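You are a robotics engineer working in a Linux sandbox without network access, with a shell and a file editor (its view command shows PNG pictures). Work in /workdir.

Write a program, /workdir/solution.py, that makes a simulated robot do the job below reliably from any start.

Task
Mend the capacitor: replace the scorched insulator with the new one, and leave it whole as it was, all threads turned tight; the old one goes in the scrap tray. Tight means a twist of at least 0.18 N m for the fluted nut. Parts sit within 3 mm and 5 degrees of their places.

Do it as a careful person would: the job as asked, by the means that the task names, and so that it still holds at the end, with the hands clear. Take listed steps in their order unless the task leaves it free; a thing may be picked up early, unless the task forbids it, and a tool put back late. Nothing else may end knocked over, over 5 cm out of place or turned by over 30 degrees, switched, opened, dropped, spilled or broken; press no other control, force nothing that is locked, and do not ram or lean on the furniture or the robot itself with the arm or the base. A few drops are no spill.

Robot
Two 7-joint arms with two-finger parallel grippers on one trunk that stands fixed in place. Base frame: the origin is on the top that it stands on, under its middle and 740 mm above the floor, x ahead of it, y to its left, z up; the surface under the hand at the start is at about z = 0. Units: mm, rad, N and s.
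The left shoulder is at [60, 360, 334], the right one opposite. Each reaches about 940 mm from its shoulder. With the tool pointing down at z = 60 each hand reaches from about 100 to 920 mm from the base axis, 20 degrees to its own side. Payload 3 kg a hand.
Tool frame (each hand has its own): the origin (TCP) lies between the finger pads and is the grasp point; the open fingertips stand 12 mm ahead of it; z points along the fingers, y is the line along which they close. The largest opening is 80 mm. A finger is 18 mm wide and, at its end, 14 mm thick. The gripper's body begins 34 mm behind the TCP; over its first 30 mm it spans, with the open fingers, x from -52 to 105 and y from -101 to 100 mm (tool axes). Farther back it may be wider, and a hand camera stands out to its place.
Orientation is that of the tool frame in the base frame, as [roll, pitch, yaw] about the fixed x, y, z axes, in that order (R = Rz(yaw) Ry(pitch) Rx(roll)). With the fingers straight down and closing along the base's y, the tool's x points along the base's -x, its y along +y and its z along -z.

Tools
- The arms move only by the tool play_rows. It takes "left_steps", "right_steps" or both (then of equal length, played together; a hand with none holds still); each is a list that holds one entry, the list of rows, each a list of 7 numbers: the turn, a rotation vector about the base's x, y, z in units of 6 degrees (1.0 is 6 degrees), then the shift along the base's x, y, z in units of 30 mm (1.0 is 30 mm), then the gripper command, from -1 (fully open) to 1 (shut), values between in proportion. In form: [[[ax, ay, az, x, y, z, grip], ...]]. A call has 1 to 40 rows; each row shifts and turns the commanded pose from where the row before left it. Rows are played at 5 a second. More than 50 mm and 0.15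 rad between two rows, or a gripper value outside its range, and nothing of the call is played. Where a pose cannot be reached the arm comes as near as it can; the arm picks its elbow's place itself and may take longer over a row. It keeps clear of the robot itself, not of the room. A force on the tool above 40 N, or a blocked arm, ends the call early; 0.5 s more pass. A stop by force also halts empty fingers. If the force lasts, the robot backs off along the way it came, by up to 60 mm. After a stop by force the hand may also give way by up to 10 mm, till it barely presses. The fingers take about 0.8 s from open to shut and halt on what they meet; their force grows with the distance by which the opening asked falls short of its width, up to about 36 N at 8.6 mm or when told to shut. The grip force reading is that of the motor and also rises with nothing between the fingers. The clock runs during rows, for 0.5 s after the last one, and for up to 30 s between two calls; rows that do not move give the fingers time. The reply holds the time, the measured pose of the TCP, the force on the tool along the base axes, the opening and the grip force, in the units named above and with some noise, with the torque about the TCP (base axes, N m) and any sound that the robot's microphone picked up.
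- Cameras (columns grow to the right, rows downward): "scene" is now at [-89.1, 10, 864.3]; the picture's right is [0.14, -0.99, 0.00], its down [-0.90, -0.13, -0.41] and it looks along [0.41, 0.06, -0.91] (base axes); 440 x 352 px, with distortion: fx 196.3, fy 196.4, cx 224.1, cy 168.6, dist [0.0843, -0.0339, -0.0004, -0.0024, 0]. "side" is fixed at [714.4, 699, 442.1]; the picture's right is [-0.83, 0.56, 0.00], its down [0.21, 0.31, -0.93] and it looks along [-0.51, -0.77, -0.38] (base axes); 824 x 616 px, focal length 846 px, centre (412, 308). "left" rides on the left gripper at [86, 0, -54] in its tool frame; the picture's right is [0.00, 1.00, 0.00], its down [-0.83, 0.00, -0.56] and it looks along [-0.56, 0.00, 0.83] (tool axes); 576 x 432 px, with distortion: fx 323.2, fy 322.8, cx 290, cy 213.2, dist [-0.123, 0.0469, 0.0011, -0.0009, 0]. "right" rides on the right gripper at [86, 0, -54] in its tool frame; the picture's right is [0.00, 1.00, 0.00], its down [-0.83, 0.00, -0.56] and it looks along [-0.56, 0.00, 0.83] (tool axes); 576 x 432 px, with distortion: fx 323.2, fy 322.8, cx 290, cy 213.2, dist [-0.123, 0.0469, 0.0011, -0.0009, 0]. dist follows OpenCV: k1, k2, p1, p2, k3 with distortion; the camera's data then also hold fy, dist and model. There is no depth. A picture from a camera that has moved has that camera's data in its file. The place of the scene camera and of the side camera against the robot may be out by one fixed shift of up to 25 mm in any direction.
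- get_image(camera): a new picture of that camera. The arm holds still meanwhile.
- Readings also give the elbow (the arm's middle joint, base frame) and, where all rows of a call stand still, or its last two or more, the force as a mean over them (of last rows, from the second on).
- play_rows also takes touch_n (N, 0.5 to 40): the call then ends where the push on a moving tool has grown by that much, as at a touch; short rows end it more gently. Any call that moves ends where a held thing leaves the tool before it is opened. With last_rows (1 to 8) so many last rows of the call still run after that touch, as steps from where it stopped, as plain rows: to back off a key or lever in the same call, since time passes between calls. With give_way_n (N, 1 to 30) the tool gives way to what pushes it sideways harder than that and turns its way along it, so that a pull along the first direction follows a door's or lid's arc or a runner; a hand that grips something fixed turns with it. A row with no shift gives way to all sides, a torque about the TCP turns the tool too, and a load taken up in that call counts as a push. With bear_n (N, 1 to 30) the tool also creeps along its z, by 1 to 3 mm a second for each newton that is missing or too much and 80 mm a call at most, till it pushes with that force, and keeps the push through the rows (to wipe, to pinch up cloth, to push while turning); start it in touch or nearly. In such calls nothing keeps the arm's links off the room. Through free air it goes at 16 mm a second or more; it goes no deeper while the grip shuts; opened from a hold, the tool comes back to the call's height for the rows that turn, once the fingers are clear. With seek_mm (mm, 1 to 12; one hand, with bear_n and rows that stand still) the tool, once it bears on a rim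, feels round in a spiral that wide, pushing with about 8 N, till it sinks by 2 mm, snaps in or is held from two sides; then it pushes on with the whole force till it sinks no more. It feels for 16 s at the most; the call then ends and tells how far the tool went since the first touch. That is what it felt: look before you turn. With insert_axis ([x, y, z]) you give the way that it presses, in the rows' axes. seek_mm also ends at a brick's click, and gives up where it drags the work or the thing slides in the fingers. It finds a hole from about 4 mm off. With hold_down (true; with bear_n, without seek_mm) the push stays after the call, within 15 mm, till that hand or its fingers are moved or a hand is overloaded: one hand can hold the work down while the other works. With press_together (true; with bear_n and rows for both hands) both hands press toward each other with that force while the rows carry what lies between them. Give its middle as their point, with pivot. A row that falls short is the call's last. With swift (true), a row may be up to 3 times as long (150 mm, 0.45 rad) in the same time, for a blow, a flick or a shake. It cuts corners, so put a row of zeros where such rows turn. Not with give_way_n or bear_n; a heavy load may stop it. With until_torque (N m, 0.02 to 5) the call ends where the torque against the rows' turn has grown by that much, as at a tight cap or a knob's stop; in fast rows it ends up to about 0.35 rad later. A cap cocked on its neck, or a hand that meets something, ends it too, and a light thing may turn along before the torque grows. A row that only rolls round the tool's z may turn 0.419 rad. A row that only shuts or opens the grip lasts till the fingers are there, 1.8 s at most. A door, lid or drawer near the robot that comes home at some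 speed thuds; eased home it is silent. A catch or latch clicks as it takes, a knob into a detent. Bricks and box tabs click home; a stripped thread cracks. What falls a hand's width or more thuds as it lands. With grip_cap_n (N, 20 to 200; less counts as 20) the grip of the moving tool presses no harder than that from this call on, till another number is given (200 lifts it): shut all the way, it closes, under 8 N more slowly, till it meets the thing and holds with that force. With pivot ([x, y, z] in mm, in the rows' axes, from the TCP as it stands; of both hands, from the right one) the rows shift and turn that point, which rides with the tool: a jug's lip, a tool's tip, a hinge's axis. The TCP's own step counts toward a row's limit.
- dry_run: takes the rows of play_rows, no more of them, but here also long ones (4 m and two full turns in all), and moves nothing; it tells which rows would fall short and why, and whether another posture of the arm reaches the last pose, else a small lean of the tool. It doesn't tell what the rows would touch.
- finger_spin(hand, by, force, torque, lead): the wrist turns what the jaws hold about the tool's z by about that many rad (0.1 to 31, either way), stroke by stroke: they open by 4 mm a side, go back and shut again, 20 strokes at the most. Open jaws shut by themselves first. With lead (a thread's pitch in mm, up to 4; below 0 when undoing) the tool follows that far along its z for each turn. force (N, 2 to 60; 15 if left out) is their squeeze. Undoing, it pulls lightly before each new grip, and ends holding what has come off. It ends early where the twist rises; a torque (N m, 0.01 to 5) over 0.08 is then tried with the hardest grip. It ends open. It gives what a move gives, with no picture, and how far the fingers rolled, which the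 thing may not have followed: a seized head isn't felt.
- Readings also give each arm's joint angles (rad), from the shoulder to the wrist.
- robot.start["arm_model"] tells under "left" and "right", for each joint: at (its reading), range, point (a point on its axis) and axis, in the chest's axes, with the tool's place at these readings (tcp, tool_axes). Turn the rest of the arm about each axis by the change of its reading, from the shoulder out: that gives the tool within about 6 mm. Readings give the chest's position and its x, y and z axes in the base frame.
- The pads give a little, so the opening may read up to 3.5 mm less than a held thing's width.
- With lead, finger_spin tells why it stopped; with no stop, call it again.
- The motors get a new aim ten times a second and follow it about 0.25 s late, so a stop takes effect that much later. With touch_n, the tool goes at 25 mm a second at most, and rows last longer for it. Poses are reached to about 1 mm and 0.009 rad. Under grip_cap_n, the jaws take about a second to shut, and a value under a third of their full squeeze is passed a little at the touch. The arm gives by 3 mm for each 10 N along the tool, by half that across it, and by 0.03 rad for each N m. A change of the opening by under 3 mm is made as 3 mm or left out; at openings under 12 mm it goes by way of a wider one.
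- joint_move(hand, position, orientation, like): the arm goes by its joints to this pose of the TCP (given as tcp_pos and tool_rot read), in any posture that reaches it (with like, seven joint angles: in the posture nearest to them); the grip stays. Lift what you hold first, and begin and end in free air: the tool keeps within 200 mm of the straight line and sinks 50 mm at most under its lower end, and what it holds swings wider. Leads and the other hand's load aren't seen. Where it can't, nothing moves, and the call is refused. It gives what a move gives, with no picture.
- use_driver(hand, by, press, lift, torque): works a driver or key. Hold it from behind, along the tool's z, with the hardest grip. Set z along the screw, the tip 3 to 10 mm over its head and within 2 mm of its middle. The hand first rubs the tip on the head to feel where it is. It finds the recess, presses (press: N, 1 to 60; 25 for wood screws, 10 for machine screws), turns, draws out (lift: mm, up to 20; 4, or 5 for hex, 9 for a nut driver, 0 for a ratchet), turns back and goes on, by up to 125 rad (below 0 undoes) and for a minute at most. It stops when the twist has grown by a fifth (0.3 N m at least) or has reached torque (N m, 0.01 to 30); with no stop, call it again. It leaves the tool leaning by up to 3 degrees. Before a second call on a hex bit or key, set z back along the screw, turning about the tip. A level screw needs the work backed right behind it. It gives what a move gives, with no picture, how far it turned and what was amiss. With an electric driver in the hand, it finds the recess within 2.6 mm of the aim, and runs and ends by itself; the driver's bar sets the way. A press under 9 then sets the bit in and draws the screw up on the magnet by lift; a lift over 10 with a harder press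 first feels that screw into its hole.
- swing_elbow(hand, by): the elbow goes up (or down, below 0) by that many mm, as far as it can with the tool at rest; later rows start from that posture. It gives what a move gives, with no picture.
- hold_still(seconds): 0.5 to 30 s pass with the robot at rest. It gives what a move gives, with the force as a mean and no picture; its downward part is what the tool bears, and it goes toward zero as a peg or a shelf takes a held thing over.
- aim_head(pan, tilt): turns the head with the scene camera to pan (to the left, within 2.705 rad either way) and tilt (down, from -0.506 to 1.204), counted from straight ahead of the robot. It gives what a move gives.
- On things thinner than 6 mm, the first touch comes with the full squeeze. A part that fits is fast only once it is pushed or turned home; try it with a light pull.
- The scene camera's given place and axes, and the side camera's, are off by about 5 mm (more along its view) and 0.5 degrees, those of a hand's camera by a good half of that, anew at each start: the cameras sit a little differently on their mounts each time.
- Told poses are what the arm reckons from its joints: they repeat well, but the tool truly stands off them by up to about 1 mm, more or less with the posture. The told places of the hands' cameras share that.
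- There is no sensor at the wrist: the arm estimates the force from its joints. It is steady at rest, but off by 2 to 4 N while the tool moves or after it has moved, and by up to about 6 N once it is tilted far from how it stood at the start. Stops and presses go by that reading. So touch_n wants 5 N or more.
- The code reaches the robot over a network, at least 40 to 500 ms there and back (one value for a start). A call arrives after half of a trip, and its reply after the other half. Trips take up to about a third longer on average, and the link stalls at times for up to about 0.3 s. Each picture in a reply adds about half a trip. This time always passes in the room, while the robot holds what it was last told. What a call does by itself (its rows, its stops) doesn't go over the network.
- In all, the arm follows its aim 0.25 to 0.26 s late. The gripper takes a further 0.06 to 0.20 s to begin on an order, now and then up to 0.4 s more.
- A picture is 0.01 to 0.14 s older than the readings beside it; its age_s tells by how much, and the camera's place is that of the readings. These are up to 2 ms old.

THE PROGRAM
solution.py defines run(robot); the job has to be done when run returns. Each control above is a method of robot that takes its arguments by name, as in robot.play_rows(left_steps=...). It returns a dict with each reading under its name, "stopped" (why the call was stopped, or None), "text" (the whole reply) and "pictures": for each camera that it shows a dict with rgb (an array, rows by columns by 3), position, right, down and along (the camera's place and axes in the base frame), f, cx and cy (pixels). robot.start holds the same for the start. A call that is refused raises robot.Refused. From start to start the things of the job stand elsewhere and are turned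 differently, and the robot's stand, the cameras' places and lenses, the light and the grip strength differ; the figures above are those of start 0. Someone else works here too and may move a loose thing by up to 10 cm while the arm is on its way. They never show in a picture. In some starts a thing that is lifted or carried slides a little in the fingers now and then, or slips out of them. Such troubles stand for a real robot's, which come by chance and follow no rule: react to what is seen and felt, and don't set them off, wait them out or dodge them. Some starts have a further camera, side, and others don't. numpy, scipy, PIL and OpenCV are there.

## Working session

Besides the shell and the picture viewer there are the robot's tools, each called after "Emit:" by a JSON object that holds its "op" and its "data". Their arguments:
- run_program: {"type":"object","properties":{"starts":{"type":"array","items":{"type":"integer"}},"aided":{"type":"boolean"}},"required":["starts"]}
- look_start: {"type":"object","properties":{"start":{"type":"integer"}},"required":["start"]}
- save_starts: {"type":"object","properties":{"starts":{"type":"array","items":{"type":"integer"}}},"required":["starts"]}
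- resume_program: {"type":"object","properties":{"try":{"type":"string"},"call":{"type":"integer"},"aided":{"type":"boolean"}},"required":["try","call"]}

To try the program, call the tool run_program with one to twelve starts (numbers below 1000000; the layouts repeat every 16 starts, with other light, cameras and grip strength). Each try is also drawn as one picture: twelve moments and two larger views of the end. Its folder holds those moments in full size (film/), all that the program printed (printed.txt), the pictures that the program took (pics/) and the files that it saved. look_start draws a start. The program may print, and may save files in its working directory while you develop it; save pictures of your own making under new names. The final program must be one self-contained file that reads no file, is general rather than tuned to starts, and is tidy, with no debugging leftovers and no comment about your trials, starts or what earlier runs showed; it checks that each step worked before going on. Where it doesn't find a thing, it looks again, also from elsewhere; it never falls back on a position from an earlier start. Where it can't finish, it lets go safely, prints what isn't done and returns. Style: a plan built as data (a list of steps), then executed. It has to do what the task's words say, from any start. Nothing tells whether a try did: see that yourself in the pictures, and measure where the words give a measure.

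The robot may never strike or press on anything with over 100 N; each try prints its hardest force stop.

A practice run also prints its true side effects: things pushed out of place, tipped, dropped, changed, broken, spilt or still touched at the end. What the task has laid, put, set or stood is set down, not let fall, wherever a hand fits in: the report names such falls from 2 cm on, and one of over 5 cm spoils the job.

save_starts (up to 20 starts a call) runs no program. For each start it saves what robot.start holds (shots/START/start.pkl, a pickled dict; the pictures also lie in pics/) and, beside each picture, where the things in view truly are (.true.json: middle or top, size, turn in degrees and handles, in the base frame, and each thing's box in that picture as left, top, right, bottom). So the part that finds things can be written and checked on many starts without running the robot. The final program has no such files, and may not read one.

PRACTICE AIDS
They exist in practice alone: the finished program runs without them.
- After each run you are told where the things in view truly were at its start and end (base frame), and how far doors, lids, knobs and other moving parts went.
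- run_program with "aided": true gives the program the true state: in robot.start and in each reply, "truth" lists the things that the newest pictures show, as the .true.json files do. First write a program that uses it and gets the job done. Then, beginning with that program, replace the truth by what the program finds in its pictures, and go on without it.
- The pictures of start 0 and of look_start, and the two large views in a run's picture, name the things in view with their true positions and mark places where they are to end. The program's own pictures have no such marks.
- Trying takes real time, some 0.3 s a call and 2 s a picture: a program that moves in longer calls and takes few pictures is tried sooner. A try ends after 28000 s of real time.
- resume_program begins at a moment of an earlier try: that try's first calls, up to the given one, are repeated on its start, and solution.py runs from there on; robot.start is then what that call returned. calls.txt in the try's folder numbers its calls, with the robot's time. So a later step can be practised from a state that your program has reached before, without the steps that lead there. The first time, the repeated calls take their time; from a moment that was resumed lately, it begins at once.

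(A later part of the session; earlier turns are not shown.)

```bash
cd /workdir; cat src/b_arm.py
```

```text
# ---------------------------------------------------------------- the arms
# The fingers always point straight down. A place is (x, y, z, yaw) of the hand frame;
# its yaw is not wrapped, as it stands for how far the wrist is wound.

class Setback(Exception):
    """Something went wrong that another go at the step may mend."""


@dataclass(eq=False)
class Thing:
    name: str
    kind: Kind
    seat: tuple = None         # x and z of its place on the chassis
    mounted: bool = False
    lift: float = 0.0          # how far above its seat a mounted nut stands
    pose: np.ndarray = None    # where it was last seen or left
    berth: np.ndarray = None   # the pose on the table that is kept free for it


UP = np.array([0.0, 0.0, 1.0, 0.0])
TURN = np.array([0.0, 0.0, 0.0, 1.0])
MAST = np.zeros(2)
HAND_BULK = np.array([(0, 90), (0, -90), (-96, 0), (37, 0)], float)
FOREARM = np.array([(-back, side, z) for back, z in ((50, 150), (100, 150), (150, 150), (220, 190), (300, 200))
                    for side in (-55, 0, 55)], float)


def spread_out(places, points):
    """For each of the places, the xy in the base frame of points that are given in the frame of that place."""
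    c, s, x, y = np.cos(places[..., 3:]), np.sin(places[..., 3:]), points[:, 0], points[:, 1]
    return places[..., None, :2] + np.stack([c * x - s * y, s * x + c * y], -1)


def lattice(xs, ys, *zs):
    return np.stack(np.meshgrid(xs, ys, *zs, indexing="ij"), -1).reshape(-1, 2 + len(zs))


def ticks(low, high, step):
    return np.linspace(low, high, math.ceil((high - low) / step) + 1)


def at_height(place, z):
    return np.array([place[0], place[1], z, place[3]])


def paced(path, pace, turn_pace):
    """The path cut into equal rows of at most pace mm and turn_pace rad."""
    path = np.array(path)
    steps = np.diff(path, axis=0)
    effort = np.maximum(np.linalg.norm(steps[:, :3], axis=1) / pace, np.abs(steps[:, 3]) / turn_pace)
    done = np.concatenate([[0], np.cumsum(effort + 1e-6)])
    return [*np.column_stack([np.interp(ticks(0, done[-1], 1)[1:], done, column) for column in path.T])]


def hand_underside(opening):
    """Points on the underside of the empty hand."""
    return np.vstack([lattice(ticks(-40, 40, 27), ticks(-101, 101, 26), [34]),
                      lattice(ticks(-110, 55, 28), (-30, 0, 30), [34]),
                      lattice((-9, 9), np.outer([-1, 1], opening / 2 + np.array([0, 14])), [-12]),
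                      lattice((-12, 12), np.outer([-1, 1], opening / 2 + np.array([22, 40])), [12])])


class Arm:
    def __init__(self, robot, side, other_side, parking):
        start, model = robot.start, robot.start["arm_model"]
        self.robot, self.side, self.reading = robot, side, start
        self.base, other_base = (np.add(start["chest position"], model[name]["point"][0])[:2]
                                 for name in (side, other_side))
        self.pillars = ((other_base, 120.0), (MAST, 52.0))
        self.sense = model[side]["axis"][0][2]
        self.wrist_range = model[side]["range"][6]
        self.parking = np.array([*self.base + parking[1] * heading(parking[0]), 400.0, parking[0]])
        self.mount = inverse(hand_frame(start, side)) @ camera_frame(start["pictures"][side])
        self.doubt = 8.0     # how far off the camera's mount may be
        self.opening = self.width
        self.load = None     # the thing in the fingers
        self.hold = None     # its x, y, z, yaw, pitch and roll in the hand frame
        self.take_bearings()

    # what the arm knows of itself

    @property
    def width(self):
        return self.reading[self.side + "_width"]

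    @property
    def place(self):
        pose = hand_frame(self.reading, self.side)
        wound = self.azimuth(pose[:3, 3]) - self.sense * self.reading[self.side + "_joint angles"][6]
        return np.array([*pose[:3, 3], wound + wrap(yaw_of(pose) - wound)])

    def take_bearings(self):
        """Go on from the measured pose. The aim that the robot holds is the goal plus a small trim."""
        self.aim, self.goal, self.trim = hand_frame(self.reading, self.side), self.place, np.zeros(4)

    def azimuth(self, places):
        return np.arctan2(places[..., 1] - self.base[1], places[..., 0] - self.base[0])

    def reaches(self, places, margin=3.0):
        """Which places are within the arm's range and clear of the robot itself."""
        radius = np.linalg.norm(places[..., :2] - self.base, axis=-1)
        wrist = self.sense * (self.azimuth(places) - places[..., 3])
        able = (radius > 297 + margin) & (np.hypot(radius - 88, places[..., 2] - 124) < 700 - margin)
        able &= (wrist > self.wrist_range[0] + 0.25) & (wrist < self.wrist_range[1] - 0.25)
        for centre, radius in self.pillars:
            able &= np.linalg.norm(spread_out(places, HAND_BULK) - centre, axis=-1).min(-1) > radius + margin
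        return able

    def underside(self):
        """Points on the underside of the hand and of its load."""
        if not self.load:
            return hand_underside(max(self.opening, self.width))
        kind = self.load.kind
        bottom = lattice(*(ticks(-size / 2, size / 2, 15) for size in (kind.length, kind.width)), [0])
        return np.vstack([hand_underside(kind.grip.width), apply(frame(*self.hold), bottom)])

    def places_for(self, poses):
        """The places of the hand that put its load at these poses."""
        places = poses - [0, 0, *self.hold[2:4]]
        places[..., :2] = spread_out(places, -self.hold[None, :2])[..., 0, :]
        return places

    def load_pose(self):
        return np.array([*apply(hand_frame(self.reading, self.side), self.hold[:3]), self.place[3] + self.hold[3]])

    def curve(self, start, end, bow=0.0, turn_from=0.0, turn_till=1.0):
        """A path that sweeps about the arm's own base, bowed outward by a share of its length."""
        polar = [[np.linalg.norm(p[:2] - self.base), self.azimuth(p), p[2]] for p in (start, end)]
        t, (radius, azimuth, z) = np.linspace(0, 1, 48), np.linspace(*polar, 48).T
        radius = radius + bow * np.linalg.norm((end - start)[:2]) * np.sin(math.pi * t)
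        return np.column_stack([self.base[0] + radius * np.cos(azimuth), self.base[1] + radius * np.sin(azimuth), z,
                                np.interp(t, [turn_from, turn_till], [start[3], end[3]])])

    def ways_to(self, goal):
        """Paths to the goal that keep off the rest of the robot, the plainest first."""
        def in_the_open(place):
            xy = place[:2]
            for centre, radius in self.pillars * 3:
                xy = centre + (xy - centre) * max(1, (radius + 106) / np.linalg.norm(xy - centre))
            return np.array([*xy, *place[2:]])

        ways = np.array([self.curve(self.goal, goal, bow, *timing) for bow in (0, -0.15, 0.15, -0.35)
                         for timing in ((0, 1), (0, 0.5), (0.5, 1))])
        able = self.reaches(ways[:, 1:], margin=0).all(1)
        if able.any():
            return ways[able]
        detour = [in_the_open(place) for place in self.curve(in_the_open(self.goal), in_the_open(goal))]
        return np.vstack([np.linspace(self.goal, detour[0], 6), detour, np.linspace(detour[-1], goal, 6)])[None]

    # moving

    def rows(self, aims):
        rows = []
        for old, new in zip([self.aim, *aims], aims):
            turn = Rotation.from_matrix(new[:3, :3] @ old[:3, :3].T).as_rotvec(degrees=True)
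            rows.append([*map(float, turn / 6), *map(float, (new - old)[:3, 3] / 30), 1 - float(self.opening) / 40])
        return {self.side + "_steps": [rows]}

    def rows_in_reach(self, places):
        """How many of the places, taken in turn, the robot expects to reach."""
        text = self.robot.dry_run(**self.rows([frame(*place) for place in places]))["text"]
        short = re.search(r"fall short: row (\d+)", text)
        return int(short.group(1)) - 1 if short else len(places)

    def play(self, places, **options):
        """Play a row for each place. Returns whether a touch ended the rows."""
        for first in range(0, len(places), 40):
            aims = [frame(*place + self.trim) for place in places[first:first + 40]]
            self.reading = self.robot.play_rows(**self.rows(aims), **options)
            self.aim, self.goal = aims[-1], np.array(places[first + len(aims) - 1])
            stopped = self.reading["stopped"]
            touched = bool(stopped) and "as much as was asked" in self.reading["text"]
            if touched:
                self.aim[2, 3] = self.goal[2] = self.place[2]
                self.trim[2] = 0.0
            elif stopped:
                self.take_bearings()
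            self.check_load()
            if touched:
                return True
            if stopped:
                raise Setback(f"the {self.side} arm was stopped: {stopped}")
        return False

    def check_load(self):
        if self.load and (abs(self.width - self.load.kind.grip.width) > 5 or "left the tool" in self.reading["text"]):
            lost = self.forget_load()
            lost.pose[2] = 0.0
            raise Setback(f"the {lost.name} slipped out of the fingers")

    def follow(self, *path, pace=28.0):
        """Follow a path through free air, and come to rest."""
        self.trim = np.zeros(4)
        self.play(paced([self.goal, *path], pace, 0.14) + [path[-1]] * 2)
        miss = self.place - self.goal
        if np.linalg.norm(miss[:3]) > 5 or abs(miss[3]) > 0.04:
            self.take_bearings()
            raise Setback(f"the {self.side} arm fell short of its goal")

    def settle(self, place, within=0.5):
        """Go to a place nearby, and trim away what the arm misses it by."""
        if np.abs(place - self.goal).max() > 0.001:
            self.play(paced([self.goal, place], 5.0, 0.05))
        for _ in range(2):
            miss = (place - self.place) * [0.8, 0.8, 0.8, 0.5]
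            if np.linalg.norm(miss * [1, 1, 0.7, 50]) < within:
                break
            self.trim = np.clip(self.trim + miss, [-3, -3, -3, -0.01], [3, 3, 3, 0.01])
            self.play([place])

    def feel(self, z, pace=5.0, force=8.0):
        """Go straight up or down to z. Returns whether the hand met something on the way."""
        return self.play(paced([self.goal, at_height(self.goal, z)], pace, 1), touch_n=force)

    def touch_down(self, z, early=7.0):
        """Go down till the hand bears on something, which is expected at z. Returns how far above z it stopped."""
        if self.goal[2] > z + early + 2:
            self.feel(z + early)
        for _ in range(4):
            before = self.place[2]
            if not self.feel(z - 9, pace=1.5, force=7) or self.place[2] < z + 1.2 or self.place[2] > before - 0.7:
                break
        return self.place[2] - z

    def seek(self):
        """Bear on a rim and feel round till the load sinks in."""
        self.reading = self.robot.play_rows(**self.rows([self.aim] * 3), bear_n=8, seek_mm=5)
        self.take_bearings()
        self.check_load()

    def roll(self, yaw, rise=0.0):
        """Roll about the fingers' axis to the yaw, rising a little as a thread would have it."""
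        self.play([self.goal, *paced([self.goal, np.array([*self.goal[:2], self.goal[2] + rise, yaw])], 5.0, 0.4)])

    def spin(self, angle, torque):
        """Let the wrist screw a nut on by the angle. Returns how far it rolled, if the twist rose to the torque."""
        axis = self.goal[:2]
        self.reading = self.robot.finger_spin(hand=self.side, by=float(angle), force=30, torque=torque, lead=PITCH)
        self.take_bearings()
        self.opening, self.goal[:2] = self.width, axis
        rolled = re.search(r"fingers rolled: (-?[\d.]+)", self.reading["text"])
        return abs(float(rolled.group(1))) if rolled and "rose to the torque" in self.reading["text"] else None

    def set_jaws(self, opening):
        self.opening = opening
        self.reading = self.robot.play_rows(**self.rows([self.aim]))
        if self.reading["stopped"]:
            self.take_bearings()

    def straighten(self):
        """Bring the elbow back into the plane of shoulder and hand, if it has wandered off. Needs free air."""
        joints = self.reading[self.side + "_joint angles"]
        if abs(joints[2]) < 0.45:
            return
        azimuth = self.azimuth(self.goal)
        like = [self.sense * azimuth, joints[1], 0, joints[3], 0, joints[5], self.sense * (azimuth - self.goal[3])]
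        try:
            self.reading = self.robot.joint_move(
                hand=self.side, position=self.goal[:3].tolist(), like=[float(angle) for angle in like],
                orientation=[math.pi, 0.0, float(wrap(self.goal[3] + math.pi))])
        except self.robot.Refused:
            return
        self.aim, self.trim = frame(*self.goal), np.zeros(4)
        if self.reading["stopped"]:
            self.take_bearings()
        self.check_load()

    # holding and seeing

    def shut_on(self, thing):
        for _ in range(2):
            self.set_jaws(0.0)
            if abs(self.width - thing.kind.grip.width) < 3:
                return
        self.set_jaws(thing.kind.grip.opening)
        raise Setback(f"the jaws did not shut on the {thing.name}")

    def take_up(self, thing):
        """Note that the shut jaws now bear the thing; they have drawn it into their middle."""
        x, _, z = apply(inverse(hand_frame(self.reading, self.side)), thing.pose[:3])
        turn = thing.pose[3] - self.place[3] if thing.kind.period else 0.0
        if thing.kind.grip.play:
            turn = math.pi * round(turn / math.pi)
        self.load, self.hold, thing.mounted = thing, np.array([x, 0.0, z, wrap(turn), 0.0, 0.0]), False

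    def forget_load(self):
        thing, thing.pose = self.load, self.load_pose()
        self.load = None
        return thing

    def let_go(self, gap=14.0):
        self.set_jaws(min(self.forget_load().kind.grip.width + gap, 80.0))

    def look(self):
        picture = self.robot.get_image(camera=self.side)["pictures"][self.side]
        return View(picture, hand_frame(self.reading, self.side), self.mount, [(np.eye(4), fingers(self.width))])
```

```bash
cd /workdir; cat src/c_bench.py
```

```text
# ---------------------------------------------------------------- the bench

XS, YS = np.arange(-40.0, 800, 4), np.arange(-560.0, 640, 4)
CELLS = lattice(XS, YS).reshape(len(XS), len(YS), 2)
OUTLOOKS = ((400, 60, -0.6), (480, -40, 0.1), (330, -60, 1.5), (250, 220, 1.9))   # spot on the table, hand's yaw
SURE = 0.55           # the support from which a fit is believed
UNKNOWN_HEIGHT = 45   # what the hand always passes over


def cell_values(values, xy):
    i, j = (np.clip(np.rint((xy[..., k] - t[0]) / 4).astype(int), 0, len(t) - 1) for k, t in enumerate((XS, YS)))
    return values[i, j]


def seen_from(pose, xy):
    """Points of the base frame in the frame of the pose."""
    return (xy - pose[:2]) @ frame(yaw=pose[3])[:2, :2]


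def relief(pose, kind, solids, margin):
    """A map of how high the solids of a thing at this pose stand, each widened by the margin."""
    heights = np.full(CELLS.shape[:2], -np.inf)
    near = np.abs(CELLS - pose[:2]).max(-1) < 0.6 * kind.length + 2 * margin + 30
    local = seen_from(pose, CELLS[near])
    heights[near] = pose[2] + np.max([solid.heights(local, margin) for solid in bodies(solids)], 0)
    return heights


def footprint(kind, margin=0.0):
    return lattice(*(ticks(-size / 2 - margin, size / 2 + margin, 12) for size in (kind.length, kind.width)))


def wound_ways(pose, step):
    """The pose under every yaw that differs from its own by whole steps."""
    turns = step * np.arange(-math.ceil(8 / step), math.ceil(8 / step) + 1)
    return np.array([*pose[:3], wrap(pose[3])]) + np.outer(turns, TURN)


def slid_along(poses, play):
    """The poses, each also shifted along its own x by up to play; and how far each is shifted."""
    slides = ticks(-play, play, 5)
    slid = np.repeat(poses, len(slides), 0)
    slid[:, :2] = spread_out(poses, lattice(slides, [0])).reshape(-1, 2)
    return slid, np.tile(np.abs(slides), len(poses))


class Bench:
    """What is where, how to see it, and how to get about among it."""

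    def __init__(self, robot):
        self.robot = robot
        self.right = self.arm = Arm(robot, "right", "left", parking=(-0.4, 400))
        self.left = Arm(robot, "left", "right", parking=(1.9, 520))
        self.leaflet = Thing("leaflet", LEAFLET)
        self.capacitor = Thing("capacitor", CHASSIS)
        self.tray = Thing("scrap tray", TRAY)
        self.things = {thing.name: thing for thing in (
            self.leaflet, self.capacitor, self.tray,
            Thing("new insulator", NEW_INSULATOR, seat=(0, 48)),
            Thing("scorched insulator", OLD_INSULATOR, seat=(0, 48), mounted=True),
            Thing("terminal plate", TERMINAL_PLATE, seat=(0, 53), mounted=True),
            Thing("clamp bridge", BRIDGE, seat=(0, 59), mounted=True),
            Thing("first nut", NUT, seat=(STUDS[0], 69), mounted=True),
            Thing("second nut", NUT, seat=(STUDS[1], 69), mounted=True))}
        self.bare = None   # a map of the bare table
        self.surveys = 0

    # what is where

    def mounted(self):
        return [thing for thing in self.things.values() if thing.mounted]

    def standing(self):
        """The things that are known to lie about by themselves."""
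        return [thing for thing in self.things.values()
                if thing.pose is not None and not thing.mounted and thing is not self.arm.load]

    def seat_of(self, part, chassis=None):
        chassis = self.capacitor.pose if chassis is None else chassis
        return chassis + [*part.seat[0] * heading(chassis[3]), part.seat[1], 0]

    def pose_of(self, thing):
        return self.seat_of(thing) + thing.lift * UP if thing.mounted else thing.pose

    def shape(self, thing):
        solids = list(thing.kind.solids)
        for part in self.mounted() if thing is self.capacitor else ():
            z = part.seat[1] + part.lift
            solids += [replace(solid, x=solid.x + part.seat[0], bottom=solid.bottom + z, top=solid.top + z)
                       for solid in bodies(part.kind.solids)]
        return solids

    def levels(self, thing, xy, reach):
        """The heights at which the thing could lie within reach of xy."""
        levels = [REST_HEIGHT, 0.0] if thing.kind is NEW_INSULATOR else [0.0]
        for other, level in ((self.tray, TRAY_FLOOR), (self.capacitor, BASE_TOP)):
            half = np.array([other.kind.length, other.kind.width]) / 2
            if thing.seat and other.pose is not None and (np.abs(seen_from(other.pose, xy)) < half + reach).all():
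                levels.append(level)
        return levels

    def heights(self, margin, without=()):
        """A map of how high the things stand, each widened by the margin."""
        heights = np.full(CELLS.shape[:2], -np.inf)
        for thing in self.standing():
            if thing not in without:
                heights = np.maximum(heights, relief(thing.pose, thing.kind, self.shape(thing), margin))
        return heights

    def floor(self, arm, places, points, margin, without=()):
        """For each place the height under which these points of the hand, or the forearm, would meet a thing."""
        heights, outward = self.heights(margin, without), np.array(places)
        outward[..., 3] = arm.azimuth(outward)
        return np.maximum(*((cell_values(heights, spread_out(at, parts)) - parts[:, 2]).max(-1)
                            for at, parts in ((places, points), (outward, FOREARM))))

    # getting about

    def route(self, goal):
        """A path to above the goal that passes over everything, and no higher than need be."""
        ways, points = self.arm.ways_to(goal), self.arm.underside()
        levels = np.maximum(self.floor(self.arm, ways, points, 15).max(1) + 15, UNKNOWN_HEIGHT - points[:, 2].min())
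        best = (np.maximum(levels, ways[0, :, 2].min()) + np.arange(len(ways))).argmin()
        ways[best, :, 2] = np.maximum(ways[best, :, 2], levels[best])
        return ways[best]

    def rise(self, z):
        """Go straight up to z, feeling the way out from among things."""
        arm, points = self.arm, self.arm.underside()
        clear = min(z, max(self.floor(arm, arm.goal, points, 3) + 3, 20 - points[:, 2].min()))
        if clear > arm.goal[2] + 1 and arm.feel(clear, force=12) and arm.feel(clear, pace=2, force=12):
            raise Setback("the hand was held back on its way up")
        if z > arm.goal[2] + 1:
            arm.follow(at_height(arm.goal, z), pace=20)

    def travel(self, goal):
        """Go over everything to the goal, or as near above it as things allow."""
        arm, path, points = self.arm, self.route(goal), self.arm.underside()
        self.rise(path[0, 2])
        arm.follow(*path)
        if arm.goal[2] > max(self.floor(arm, arm.goal, points, 30), -points[:, 2].min()) + 35:
            arm.straighten()

    def choose(self, places, costs, purpose):
        """The cheapest of the places that the arm can get to."""
        arm = self.arm
        costs = np.where(arm.reaches(places), costs + 4 * np.abs(places[:, 3] - arm.goal[3]), np.inf)
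        for _ in range(8):
            if not np.isfinite(costs).any():
                break
            best = places[costs.argmin()]
            way = [*self.route(best)[1::2], best + 25 * UP, best]
            if arm.rows_in_reach(way) == len(way):
                return best
            costs[np.linalg.norm((places - best) * [1, 1, 1, 80], axis=1) < 20] = np.inf
        raise Setback(f"the {arm.side} hand has no way to {purpose}")

    def use(self, arm):
        """Park the working arm, if it is the other one."""
        if arm is not self.arm:
            self.rise(self.arm.parking[2])
            self.travel(self.arm.parking)
            self.arm = arm

    # seeing

    def look_at(self, xy, z, yaw, ahead=25.0, aside=0.0):
        """Take a picture with the spot xy about that far ahead of the hand and to either side of it."""
        arm = self.arm
        x, y, yaws = lattice(ahead + np.arange(-30, 91, 15), np.arange(-165, 166, 15),
                             yaw + np.arange(-40, 41) * math.pi / 16).T
        c, s = np.cos(yaws), np.sin(yaws)
        places = np.column_stack([xy[0] - c * x + s * y, xy[1] - s * x - c * y, np.full(len(x), z), yaws])
        costs = (np.abs(x - ahead) + 1.5 * np.abs(np.abs(y) - aside) + 70 * np.abs(wrap(yaws - yaw))
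                 + 0.05 * np.linalg.norm(places - arm.goal, axis=1))
        able = arm.reaches(places, margin=8)
        places, costs = places[able], costs[able]
        costs += 3 * np.maximum(self.floor(arm, places, arm.underside(), 15) + 15 - z, 0)
        self.travel(self.choose(places, costs, "look from"))
        return arm.look()

    def seen_past(self, view, thing):
        """The view with all that may hide the thing: fingers, load, leaflet and capacitor."""
        screens = [(inverse(view.hand) @ frame(*other.pose), bodies(self.shape(other)))
                   for other in (self.leaflet, self.capacitor) if other is not thing and other in self.standing()]
        if self.arm.load:
            screens.append((frame(*self.arm.hold), bodies(self.arm.load.kind.solids)))
        return view.screened_by(view.screens + screens)

    def believable(self, thing, support, pose):
        """Whether a fit shows the thing, lying on something, and not its twin."""
        doubt = self.arm.doubt
        twins = [self.pose_of(other) for other in self.standing() + self.mounted()
                 if other is not thing and other.kind.solids == thing.kind.solids and self.capacitor.pose is not None]
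        return (support > (SURE if doubt < 2 else 0.6 * SURE)
                and np.abs(np.subtract(self.levels(thing, pose[:2], 0), pose[2])).min() < 1.5 + 2 * doubt
                and all(np.linalg.norm((pose - twin)[:2]) > 15 for twin in twins))

    def recognise(self, thing, views, reach=130.0):
        """Look for the thing in the views, round about where it was last. Returns whether it was found."""
        last, doubt, solids = thing.pose, self.arm.doubt, self.shape(thing)
        views = [self.seen_past(view, thing) for view in views]
        if last is not None:
            support, pose = fit(views, solids, on_table, last, leeway(thing.kind, doubt))
            if support > SURE + 0.1 and self.believable(thing, support, pose):
                thing.pose = pose
                return True
        if last is None or reach > 300:
            last = np.array([350, 50, 0, -math.pi / 2 if last is None else last[3]])
        for support, pose in spot(views, thing.kind, solids, last, reach, self.levels(thing, last[:2], reach), doubt):
            if self.believable(thing, support, pose):
                thing.pose = pose
                return True
        return False

    def survey(self, *things):
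        """Look over the whole table, each time from a little elsewhere, for the things and for bare table."""
        twist = (0, 0.3, -0.3)[self.surveys % 3]
        self.surveys += 1
        outlooks = sorted(OUTLOOKS, key=lambda outlook: outlook[2], reverse=bool(self.arm.goal[3] > 0.8))
        views = [self.look_at((x, y), 400, yaw + twist, ahead=110) for x, y, yaw in outlooks]
        missing = [thing.name for thing in things if not self.recognise(thing, views, reach=420)]
        if missing:
            raise Setback("not found: " + ", ".join(missing))
        beside = [spread_out(thing.pose, thing.kind.border[:, :2] + 30 * thing.kind.border[:, 2:4])
                  for thing in self.standing() if thing is not self.leaflet]
        borne = np.vstack([spread_out(thing.pose, footprint(thing.kind, 40)) for thing in self.standing()]
                          + [self.left.base + 60, self.right.base - 60])
        amid = ((CELLS > borne.min(0)) & (CELLS < borne.max(0))).all(-1)
        self.bare = amid & bare_table([self.seen_past(view, None) for view in views], XS, YS, np.vstack(beside))

    def hunt(self, thing):
        """Look for a thing that isn't where it was: from higher up, from other sides, then all over."""
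        aside = 120.0 if self.arm.load else 0.0
        for turn in (0.0, 2.1, -2.1):
            view = self.look_at(thing.pose[:2], 260, self.arm.goal[3] + turn, ahead=50, aside=aside)
            if self.recognise(thing, [view], reach=200):
                return
        self.survey(thing)

    def sight(self, thing, view):
        """Update the thing's pose from the view. Returns whether it was about where it was thought to be."""
        before = thing.pose
        if not self.recognise(thing, [view]):
            self.hunt(thing)
            return False
        return np.linalg.norm((thing.pose - before) * [1, 1, 0, 80]) < 20

    def calibrate(self, thing):
        """Find how the working hand's camera truly sits, from pictures of one thing from all sides."""
        arm, views, poses, first_yaw = self.arm, [], [], self.arm.goal[3]
        level = min(self.levels(thing, thing.pose[:2], 0), key=lambda z: abs(z - thing.pose[2]))
        for above, turn in ((215, 0.0), (135, 1.5), (105, 3.0), (135, -1.5), (95, 0.0)):
            view = self.look_at(thing.pose[:2], level + thing.kind.height / 2 + above, first_yaw + turn, ahead=35)
            if self.sight(thing, view):
                views.append(self.seen_past(view, thing))
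                poses.append(thing.pose)
            else:
                views, poses = [], []
        if len(views) < 4:
            raise Setback(f"too few good pictures of the {thing.name} to calibrate the camera")
        equations = [np.hstack([-np.eye(3)[:, :2], view.hand[:3, :3]]) for view in views] + [0.05 * np.eye(5)[2:]]
        sides = [[0, 0, level] - pose[:3] for pose in poses] + [np.zeros(3)]
        x, y, *shift = np.linalg.lstsq(np.vstack(equations), np.concatenate(sides), rcond=None)[0]
        support, found = fit(views, self.shape(thing),
                             lambda p, view: inverse(view.hand @ frame(*p[4:]) @ arm.mount) @ frame(*p[:4]),
                             [x, y, level, poses[-1][3], *shift, 0, 0, 0],
                             [3, 3, 0.01, 0.03, 3, 3, 3, 0.006, 0.006, 0.006], (6, 4, 3, 2, 2))
        if support < 0.65:
            raise Setback("the pictures for the camera's calibration do not agree")
        arm.mount, arm.doubt, thing.pose = frame(*found[4:]) @ arm.mount, 1.0, found[:4]

    def check_hold(self, view):
        """Measure how the load sits in the fingers. Returns whether the picture shows that clearly."""
        arm, kind = self.arm, self.arm.load.kind
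        spread = (3, 0.7, 2, 0.02, 0.04, 0.01) if kind.period else (0.1, 0.7, 3, 1e-6, 0.01, 0.01)
        support, hold = fit([view], kind.solids, in_hand, arm.hold, spread)
        if support < 0.7:
            slides = (lattice(ticks(-18, 18, 3), (-6, -3, 0, 3), (-0.2, -0.1, -0.05, 0, 0.05, 0.1, 0.2)) if kind.period
                      else lattice(ticks(-4, 4, 2), ticks(-8, 4, 2), [0]))
            starts = [arm.hold + [x, 0, z, 0, pitch, 0] for x, z, pitch in slides]
            support, hold = max((support, hold), best_fits([view], kind.solids, in_hand, starts, spread)[0],
                                key=lambda found: found[0])
        if support > SURE:
            arm.hold = hold
        return support > SURE

    def in_place(self, part, view):
        """Whether the view shows the part on its seat."""
        seat = self.seat_of(part)
        above = [(inverse(view.hand) @ frame(*self.pose_of(other)), bodies(other.kind.solids))
                 for other in self.mounted() if other.seat[1] > part.seat[1]]
        view = view.screened_by(view.screens + above)
        support, pose = fit([view], part.kind.solids, on_table, seat, [1, 1, 0.03, 0.01])
        return support > 0.4 and np.linalg.norm((pose - seat) * [1, 1, 1, 50]) < 2.8
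```

```bash
cd /workdir; cat src/d_handling.py
```

```text
# ---------------------------------------------------------------- handling

class Handling(Bench):
    """Picking parts up, setting them down and turning nuts."""

    # picking up

    def grasps(self, thing, arm):
        """The places at which the arm could take the thing, and how awkward each is."""
        grip, pose = thing.kind.grip, self.pose_of(thing)
        level = min(self.levels(thing, pose[:2], 0), key=lambda z: abs(z - pose[2]))
        z = (level if abs(level - pose[2]) < 3.5 else pose[2]) + grip.height
        places, slides = slid_along(wound_ways(at_height(pose, z), math.pi if grip.play else 0.05), grip.play)
        costs = 3 * slides + 12 * np.abs(wrap(places[:, 3] - pose[3])) * bool(grip.play)
        own = (thing, self.capacitor if thing.mounted else self.tray if level == TRAY_FLOOR else None)
        able, easy = (arm.reaches(places, 3 + more)
                      & (self.floor(arm, places, hand_underside(grip.opening), 4 + more, own) < z) for more in (0, 10))
        return places[able], (costs + 20 * ~easy)[able]

    def home_in(self, thing, grasp):
        """Come down over the grasp, correcting it from pictures. Returns it, or None if the thing has moved."""
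        arm = self.arm
        self.rise(self.route(grasp + 95 * UP)[0, 2])
        arm.set_jaws(thing.kind.grip.opening)
        self.travel(grasp + 95 * UP)
        for above in (95, 40):
            if above < 95:
                arm.follow(at_height(grasp, arm.goal[2]))
                if arm.feel(grasp[2] + above) and arm.feel(grasp[2] + above, pace=2):
                    raise Setback(f"the hand met something above the {thing.name}")
            before = self.pose_of(thing)
            if not self.sight(self.capacitor if thing.mounted else thing, arm.look()):
                return None
            now = self.pose_of(thing)
            turn = wrap(now[3] - before[3], math.pi) if thing.kind.grip.play else 0.0
            z = now[2] + thing.kind.grip.height if thing.mounted else grasp[2]
            grasp = np.array([*now[:2] + frame(yaw=turn)[:2, :2] @ (grasp - before)[:2], z, grasp[3] + turn])
        return grasp

    def approach(self, thing):
        """Bring the open fingers round the thing."""
        arm = self.arm
        for _ in range(5):
            if not len(self.grasps(thing, arm)[0]):
                self.hunt(self.capacitor if thing.mounted else thing)
            grasp = self.home_in(thing, self.choose(*self.grasps(thing, arm), f"grip the {thing.name}"))
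            if grasp is not None:
                arm.settle(grasp + 40 * UP)
                arm.feel(grasp[2] + 6)
                for _ in range(2):
                    if not arm.feel(grasp[2], pace=2) or arm.goal[2] < grasp[2] + 2:
                        return
                raise Setback(f"the fingers met something on their way round the {thing.name}")
        raise Setback(f"the {thing.name} was not where the pictures had shown it")

    def pick(self, part):
        self.approach(part)
        self.arm.shut_on(part)
        self.lift_off(part)

    def lift_off(self, part):
        """Lift the gripped part clear of the studs or of what it lay on."""
        arm, was_mounted, low = self.arm, part.mounted, self.arm.goal[2]
        part.pose = self.pose_of(part)
        arm.take_up(part)
        clear = low + (self.capacitor.pose[2] + STUD_TOP + 10 - part.pose[2] if was_mounted else 25)
        if arm.feel(clear, pace=4, force=12):
            arm.feel(arm.goal[2] - 3, pace=2)
            if arm.feel(clear, pace=2, force=14):
                arm.feel(low, pace=2)
                arm.let_go()
                part.mounted = was_mounted
                raise Setback(f"the {part.name} would not come away")
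        part.lift = 0.0

    def sits_well(self):
        """Whether the load is held level and by its middle."""
        clear = self.check_hold(self.arm.look())
        x, _, z, _, pitch, _ = self.arm.hold
        return clear and abs(x) < (18 if self.arm.load.kind.period else 4) and abs(pitch) < 0.07 and -19.5 < z < -8

    def fetch(self, part):
        """Get the part into the right hand, level and by its middle, if need be by way of the table."""
        for _ in range(4):
            if not self.arm.load:
                able = [arm for arm in (self.right, self.left) if len(self.grasps(part, arm)[0])]
                self.use(able[0] if able and not part.mounted else self.right)
                if self.arm.doubt > 2:
                    self.calibrate(part)
                self.pick(part)
            if self.sits_well() and self.arm is self.right:
                return
            self.lay_aside(part)
        raise Setback(f"the {part.name} would not sit well in the fingers")

    # setting down

    def berths(self, part):
        """The poses on bare table at which the right hand can lay and take the part, and how awkward each is."""
        def jaws(kind):
            return Box(22, kind.grip.opening + 28, 0, 1)

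        kind, free = part.kind, self.bare & np.isinf(self.heights(6, [part]))
        for other in self.things.values():
            if other is not part and other.berth is not None:
                free &= np.isinf(relief(other.berth, other.kind, [*other.kind.solids, jaws(other.kind)], 4))
        room = cv2.distanceTransform(free.astype(np.uint8), cv2.DIST_L2, 5) * 4
        spots, yaws = CELLS[::3, ::3][room[::3, ::3] > kind.width / 2 + 6], np.arange(-16, 25) * math.pi / 8
        poses = np.column_stack([np.repeat(spots, len(yaws), 0), np.zeros(len(spots) * len(yaws)),
                                 np.tile(yaws, len(spots))])
        poses = poses[self.right.reaches(poses + kind.grip.height * UP, 20)]
        needed = np.vstack([footprint(kind), lattice((-11, 11), np.array([-0.5, 0.5]) * jaws(kind).width)])
        elbow_room = cell_values(room, spread_out(poses, needed)).min(-1)
        poses, elbow_room = poses[elbow_room > 5], elbow_room[elbow_room > 5]
        able, easy = (self.floor(self.right, poses, hand_underside(kind.grip.opening), margin, [part]) < 8
                      for margin in (14, 35))
        costs = (0.15 * np.linalg.norm(poses[:, :2] - self.capacitor.pose[:2], axis=1) + 25 * ~easy
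                 + 2 * np.maximum(24 - elbow_room, 0) + 3 * np.abs(poses[:, 3] - self.capacitor.pose[3]))
        return poses[able], costs[able]

    def set_down(self, place, gap=14.0):
        """Lower the load at the place till it touches, and let go. Returns False if it met something else."""
        arm = self.arm
        self.travel(place + 30 * UP)
        droop = abs(math.sin(arm.hold[4])) * arm.load.kind.length / 2
        if not -6 < arm.touch_down(max(place[2], 12.0), early=7 + droop) < 3 + droop:
            return False
        part, level = arm.load, place[2] + arm.hold[2]
        arm.let_go(gap)
        part.pose[2] = level
        self.rise(arm.goal[2] + 40)
        return True

    def lay_aside(self, part):
        """Set the held part down on bare table, where the right hand can take it again."""
        arm = self.arm
        for _ in range(4):
            poses, costs = self.berths(part)
            poses = np.vstack([poses + turn * TURN for turn in (0, -math.pi, math.pi, -2 * math.pi)])
            places, costs = arm.places_for(poses + arm.hold[3] * TURN), np.tile(costs, 4)
            costs[~arm.reaches(places, 15) | (self.floor(arm, places, arm.underside(), 5) > places[:, 2])] = np.inf
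            place = self.choose(places, costs, f"lay the {part.name} aside")
            if self.set_down(place):
                part.berth = part.pose
                return
            self.bare &= np.linalg.norm(CELLS - place[:2], axis=-1) > part.kind.length / 2 + 30
        raise Setback(f"the {part.name} met something wherever it was to be laid")

    def sight_past_load(self, thing):
        """Look at the thing from beside it, so that the load doesn't hide it."""
        arm = self.arm
        for _ in range(4):
            ways = arm.places_for(wound_ways(thing.pose, math.pi))
            yaw = ways[(np.abs(ways[:, 3] - arm.goal[3]) + 10 * ~arm.reaches(ways)).argmin(), 3]
            if self.sight(thing, self.look_at(thing.pose[:2], 150, yaw, aside=105 if arm.load.kind.period else 0)):
                return
        raise Setback(f"the {thing.name} was not where the pictures had shown it")

    def lower_onto_studs(self, part):
        """Thread the held part onto the studs and lower it as far as it goes. Returns its height over its seat."""
        arm, is_nut = self.arm, part.kind is NUT
        self.sight_past_load(self.capacitor)
        seats = wound_ways(self.seat_of(part), 0.05 if is_nut else math.pi)
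        places = arm.places_for(seats)
        costs = 12 * np.abs(wrap(seats[:, 3] - self.capacitor.pose[3])) * (not is_nut) + 20 * ~arm.reaches(places, 12)
        costs[self.floor(arm, places, arm.underside(), 8, [self.capacitor]) > places[:, 2]] = np.inf
        yaw = self.choose(places, costs, f"put the {part.name} on")[3]

        def over_seat(height):
            seat = self.seat_of(part) + height * UP
            seat[3] = yaw + arm.hold[3] + (0.0 if is_nut else wrap(seat[3] - arm.hold[3] - yaw, math.pi))
            return arm.places_for(seat)

        studs = STUD_TOP - part.seat[1]
        self.travel(over_seat(studs + 15))
        view = arm.look()
        if not self.check_hold(view):
            raise Setback(f"the {part.name} has shifted in the fingers")
        if is_nut and not self.sight(self.capacitor, view):
            raise Setback("the capacitor has moved")
        arm.settle(over_seat(studs + 7))
        if arm.feel(over_seat(studs - 8)[2], pace=1.5, force=6.5):
            arm.seek()
        if arm.place[2] > over_seat(studs - 5)[2]:
            raise Setback(f"the {part.name} did not find the studs")
        height = THREAD_LENGTH + 1 if is_nut else 0.0
        return height + arm.touch_down(over_seat(height)[2])

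    # nuts

    def sweeps(self, nut, chassis=None, margin=3.0):
        """The unbroken runs of places through which the right hand can roll on the nut."""
        places = wound_ways(self.seat_of(nut, chassis) + NUT.grip.height * UP, 0.05)
        able = self.right.reaches(places, margin)
        able &= self.floor(self.right, places, hand_underside(NUT.grip.opening), 10, [self.capacitor]) < places[:, 2]
        return [places[first:last] for first, last in np.flatnonzero(np.diff([0, *able, 0])).reshape(-1, 2)]

    def stroke_range(self, nut):
        """With the fingers round the nut: the least and the most yaw that the hand can roll to."""
        arm, ends = self.arm, []
        run = min(self.sweeps(nut, margin=0), key=lambda run: np.abs(run[:, 3] - arm.goal[3]).min(), default=[arm.goal])
        for end in (run[0][3], run[-1][3]):
            way = np.linspace(arm.goal, [*arm.goal[:3], end], 38)
            ends.append(way[max(arm.rows_in_reach(way) - 1, 0), 3])
        low, high = ends[0] + 0.1, ends[1] - 0.1
        if high - low < 0.4:
            raise Setback(f"the hand has no room to turn the {nut.name}")
        return low, min(high, low + 4.4)

    def measure_lift(self, nut):
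        """With the open fingers round the nut: see how far above its seat it stands."""
        view, before = self.arm.look(), self.capacitor.pose
        if not self.recognise(self.capacitor, [view]) or np.linalg.norm((self.capacitor.pose - before)[:2]) > 5:
            raise Setback("the capacitor has moved")
        seat = self.seat_of(nut)
        stud = (inverse(view.hand) @ frame(*seat), [Peg(2.9, 0, STUD_TOP - nut.seat[1])])
        starts = [seat + lift * UP for lift in (nut.lift, 0, 2, 4, 6, 8)]
        support, pose = best_fits([view.screened_by(view.screens + [stud])], NUT.solids, on_table, starts,
                                  [0.05, 0.05, 2, 1e-6])[0]
        if support < 0.35:
            raise Setback(f"the {nut.name} is not to be seen between the fingers")
        nut.lift = float(np.clip(pose[2] - seat[2], 0, THREAD_LENGTH + 1))

    def reach_round(self, nut, yaw):
        """Roll the open fingers about the nut to the yaw, and centre them on it."""
        self.arm.roll(yaw)
        self.arm.settle(np.array([*self.pose_of(nut)[:3], yaw]) + NUT.grip.height * UP, within=0.8)

    def stroke(self, nut, start, end, press=0.0):
        """Grip the nut at the yaw start and turn it to end, following its thread."""
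        arm = self.arm
        self.reach_round(nut, start)
        arm.shut_on(nut)
        lift = float(np.clip(nut.lift + (end - start) * PITCH / (2 * math.pi), 0, THREAD_LENGTH + 0.5))
        if press:
            arm.play([arm.goal - press * UP])
        arm.roll(end, np.clip(lift - nut.lift, -0.2 * abs(end - start), 0.2 * abs(end - start)))
        nut.lift = lift

    def unscrew(self, nut):
        """Turn the nut off its stud and lift it away."""
        arm = self.arm
        self.approach(nut)
        low, high = self.stroke_range(nut)
        self.measure_lift(nut)
        unseen = 0.0
        for _ in range(math.ceil(20 * math.pi / (high - low))):
            self.stroke(nut, low, high)
            if nut.lift > THREAD_LENGTH - 1:
                place, z = arm.goal, arm.place[2]
                if not arm.feel(place[2] + 6, pace=1, force=6.5) and arm.place[2] > z + 4:
                    nut.lift += arm.place[2] - z
                    return self.lift_off(nut)
                arm.play(paced([arm.goal, place], 2, 1))
            arm.set_jaws(NUT.grip.opening - 2)
            unseen += high - low
            if unseen > 8:
                unseen = 0.0
                self.measure_lift(nut)
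        raise Setback(f"the {nut.name} did not come off its stud")

    def run_down(self, nut, low, high):
        """With the fingers round the nut: turn it down its thread till it is nearly home."""
        for _ in range(12):
            self.measure_lift(nut)
            if nut.lift < 0.8:
                return
            turn = min((nut.lift - 0.4) / PITCH * 2 * math.pi, 2 * 4.4)
            strokes = math.ceil(turn / (high - low) - 0.01)
            for _ in range(strokes):
                self.stroke(nut, high, high - turn / strokes, press=1.0 if nut.lift > THREAD_LENGTH - 1.5 else 0.0)
                self.arm.set_jaws(NUT.grip.opening - 2)
        raise Setback(f"the {nut.name} did not run down its thread")
```

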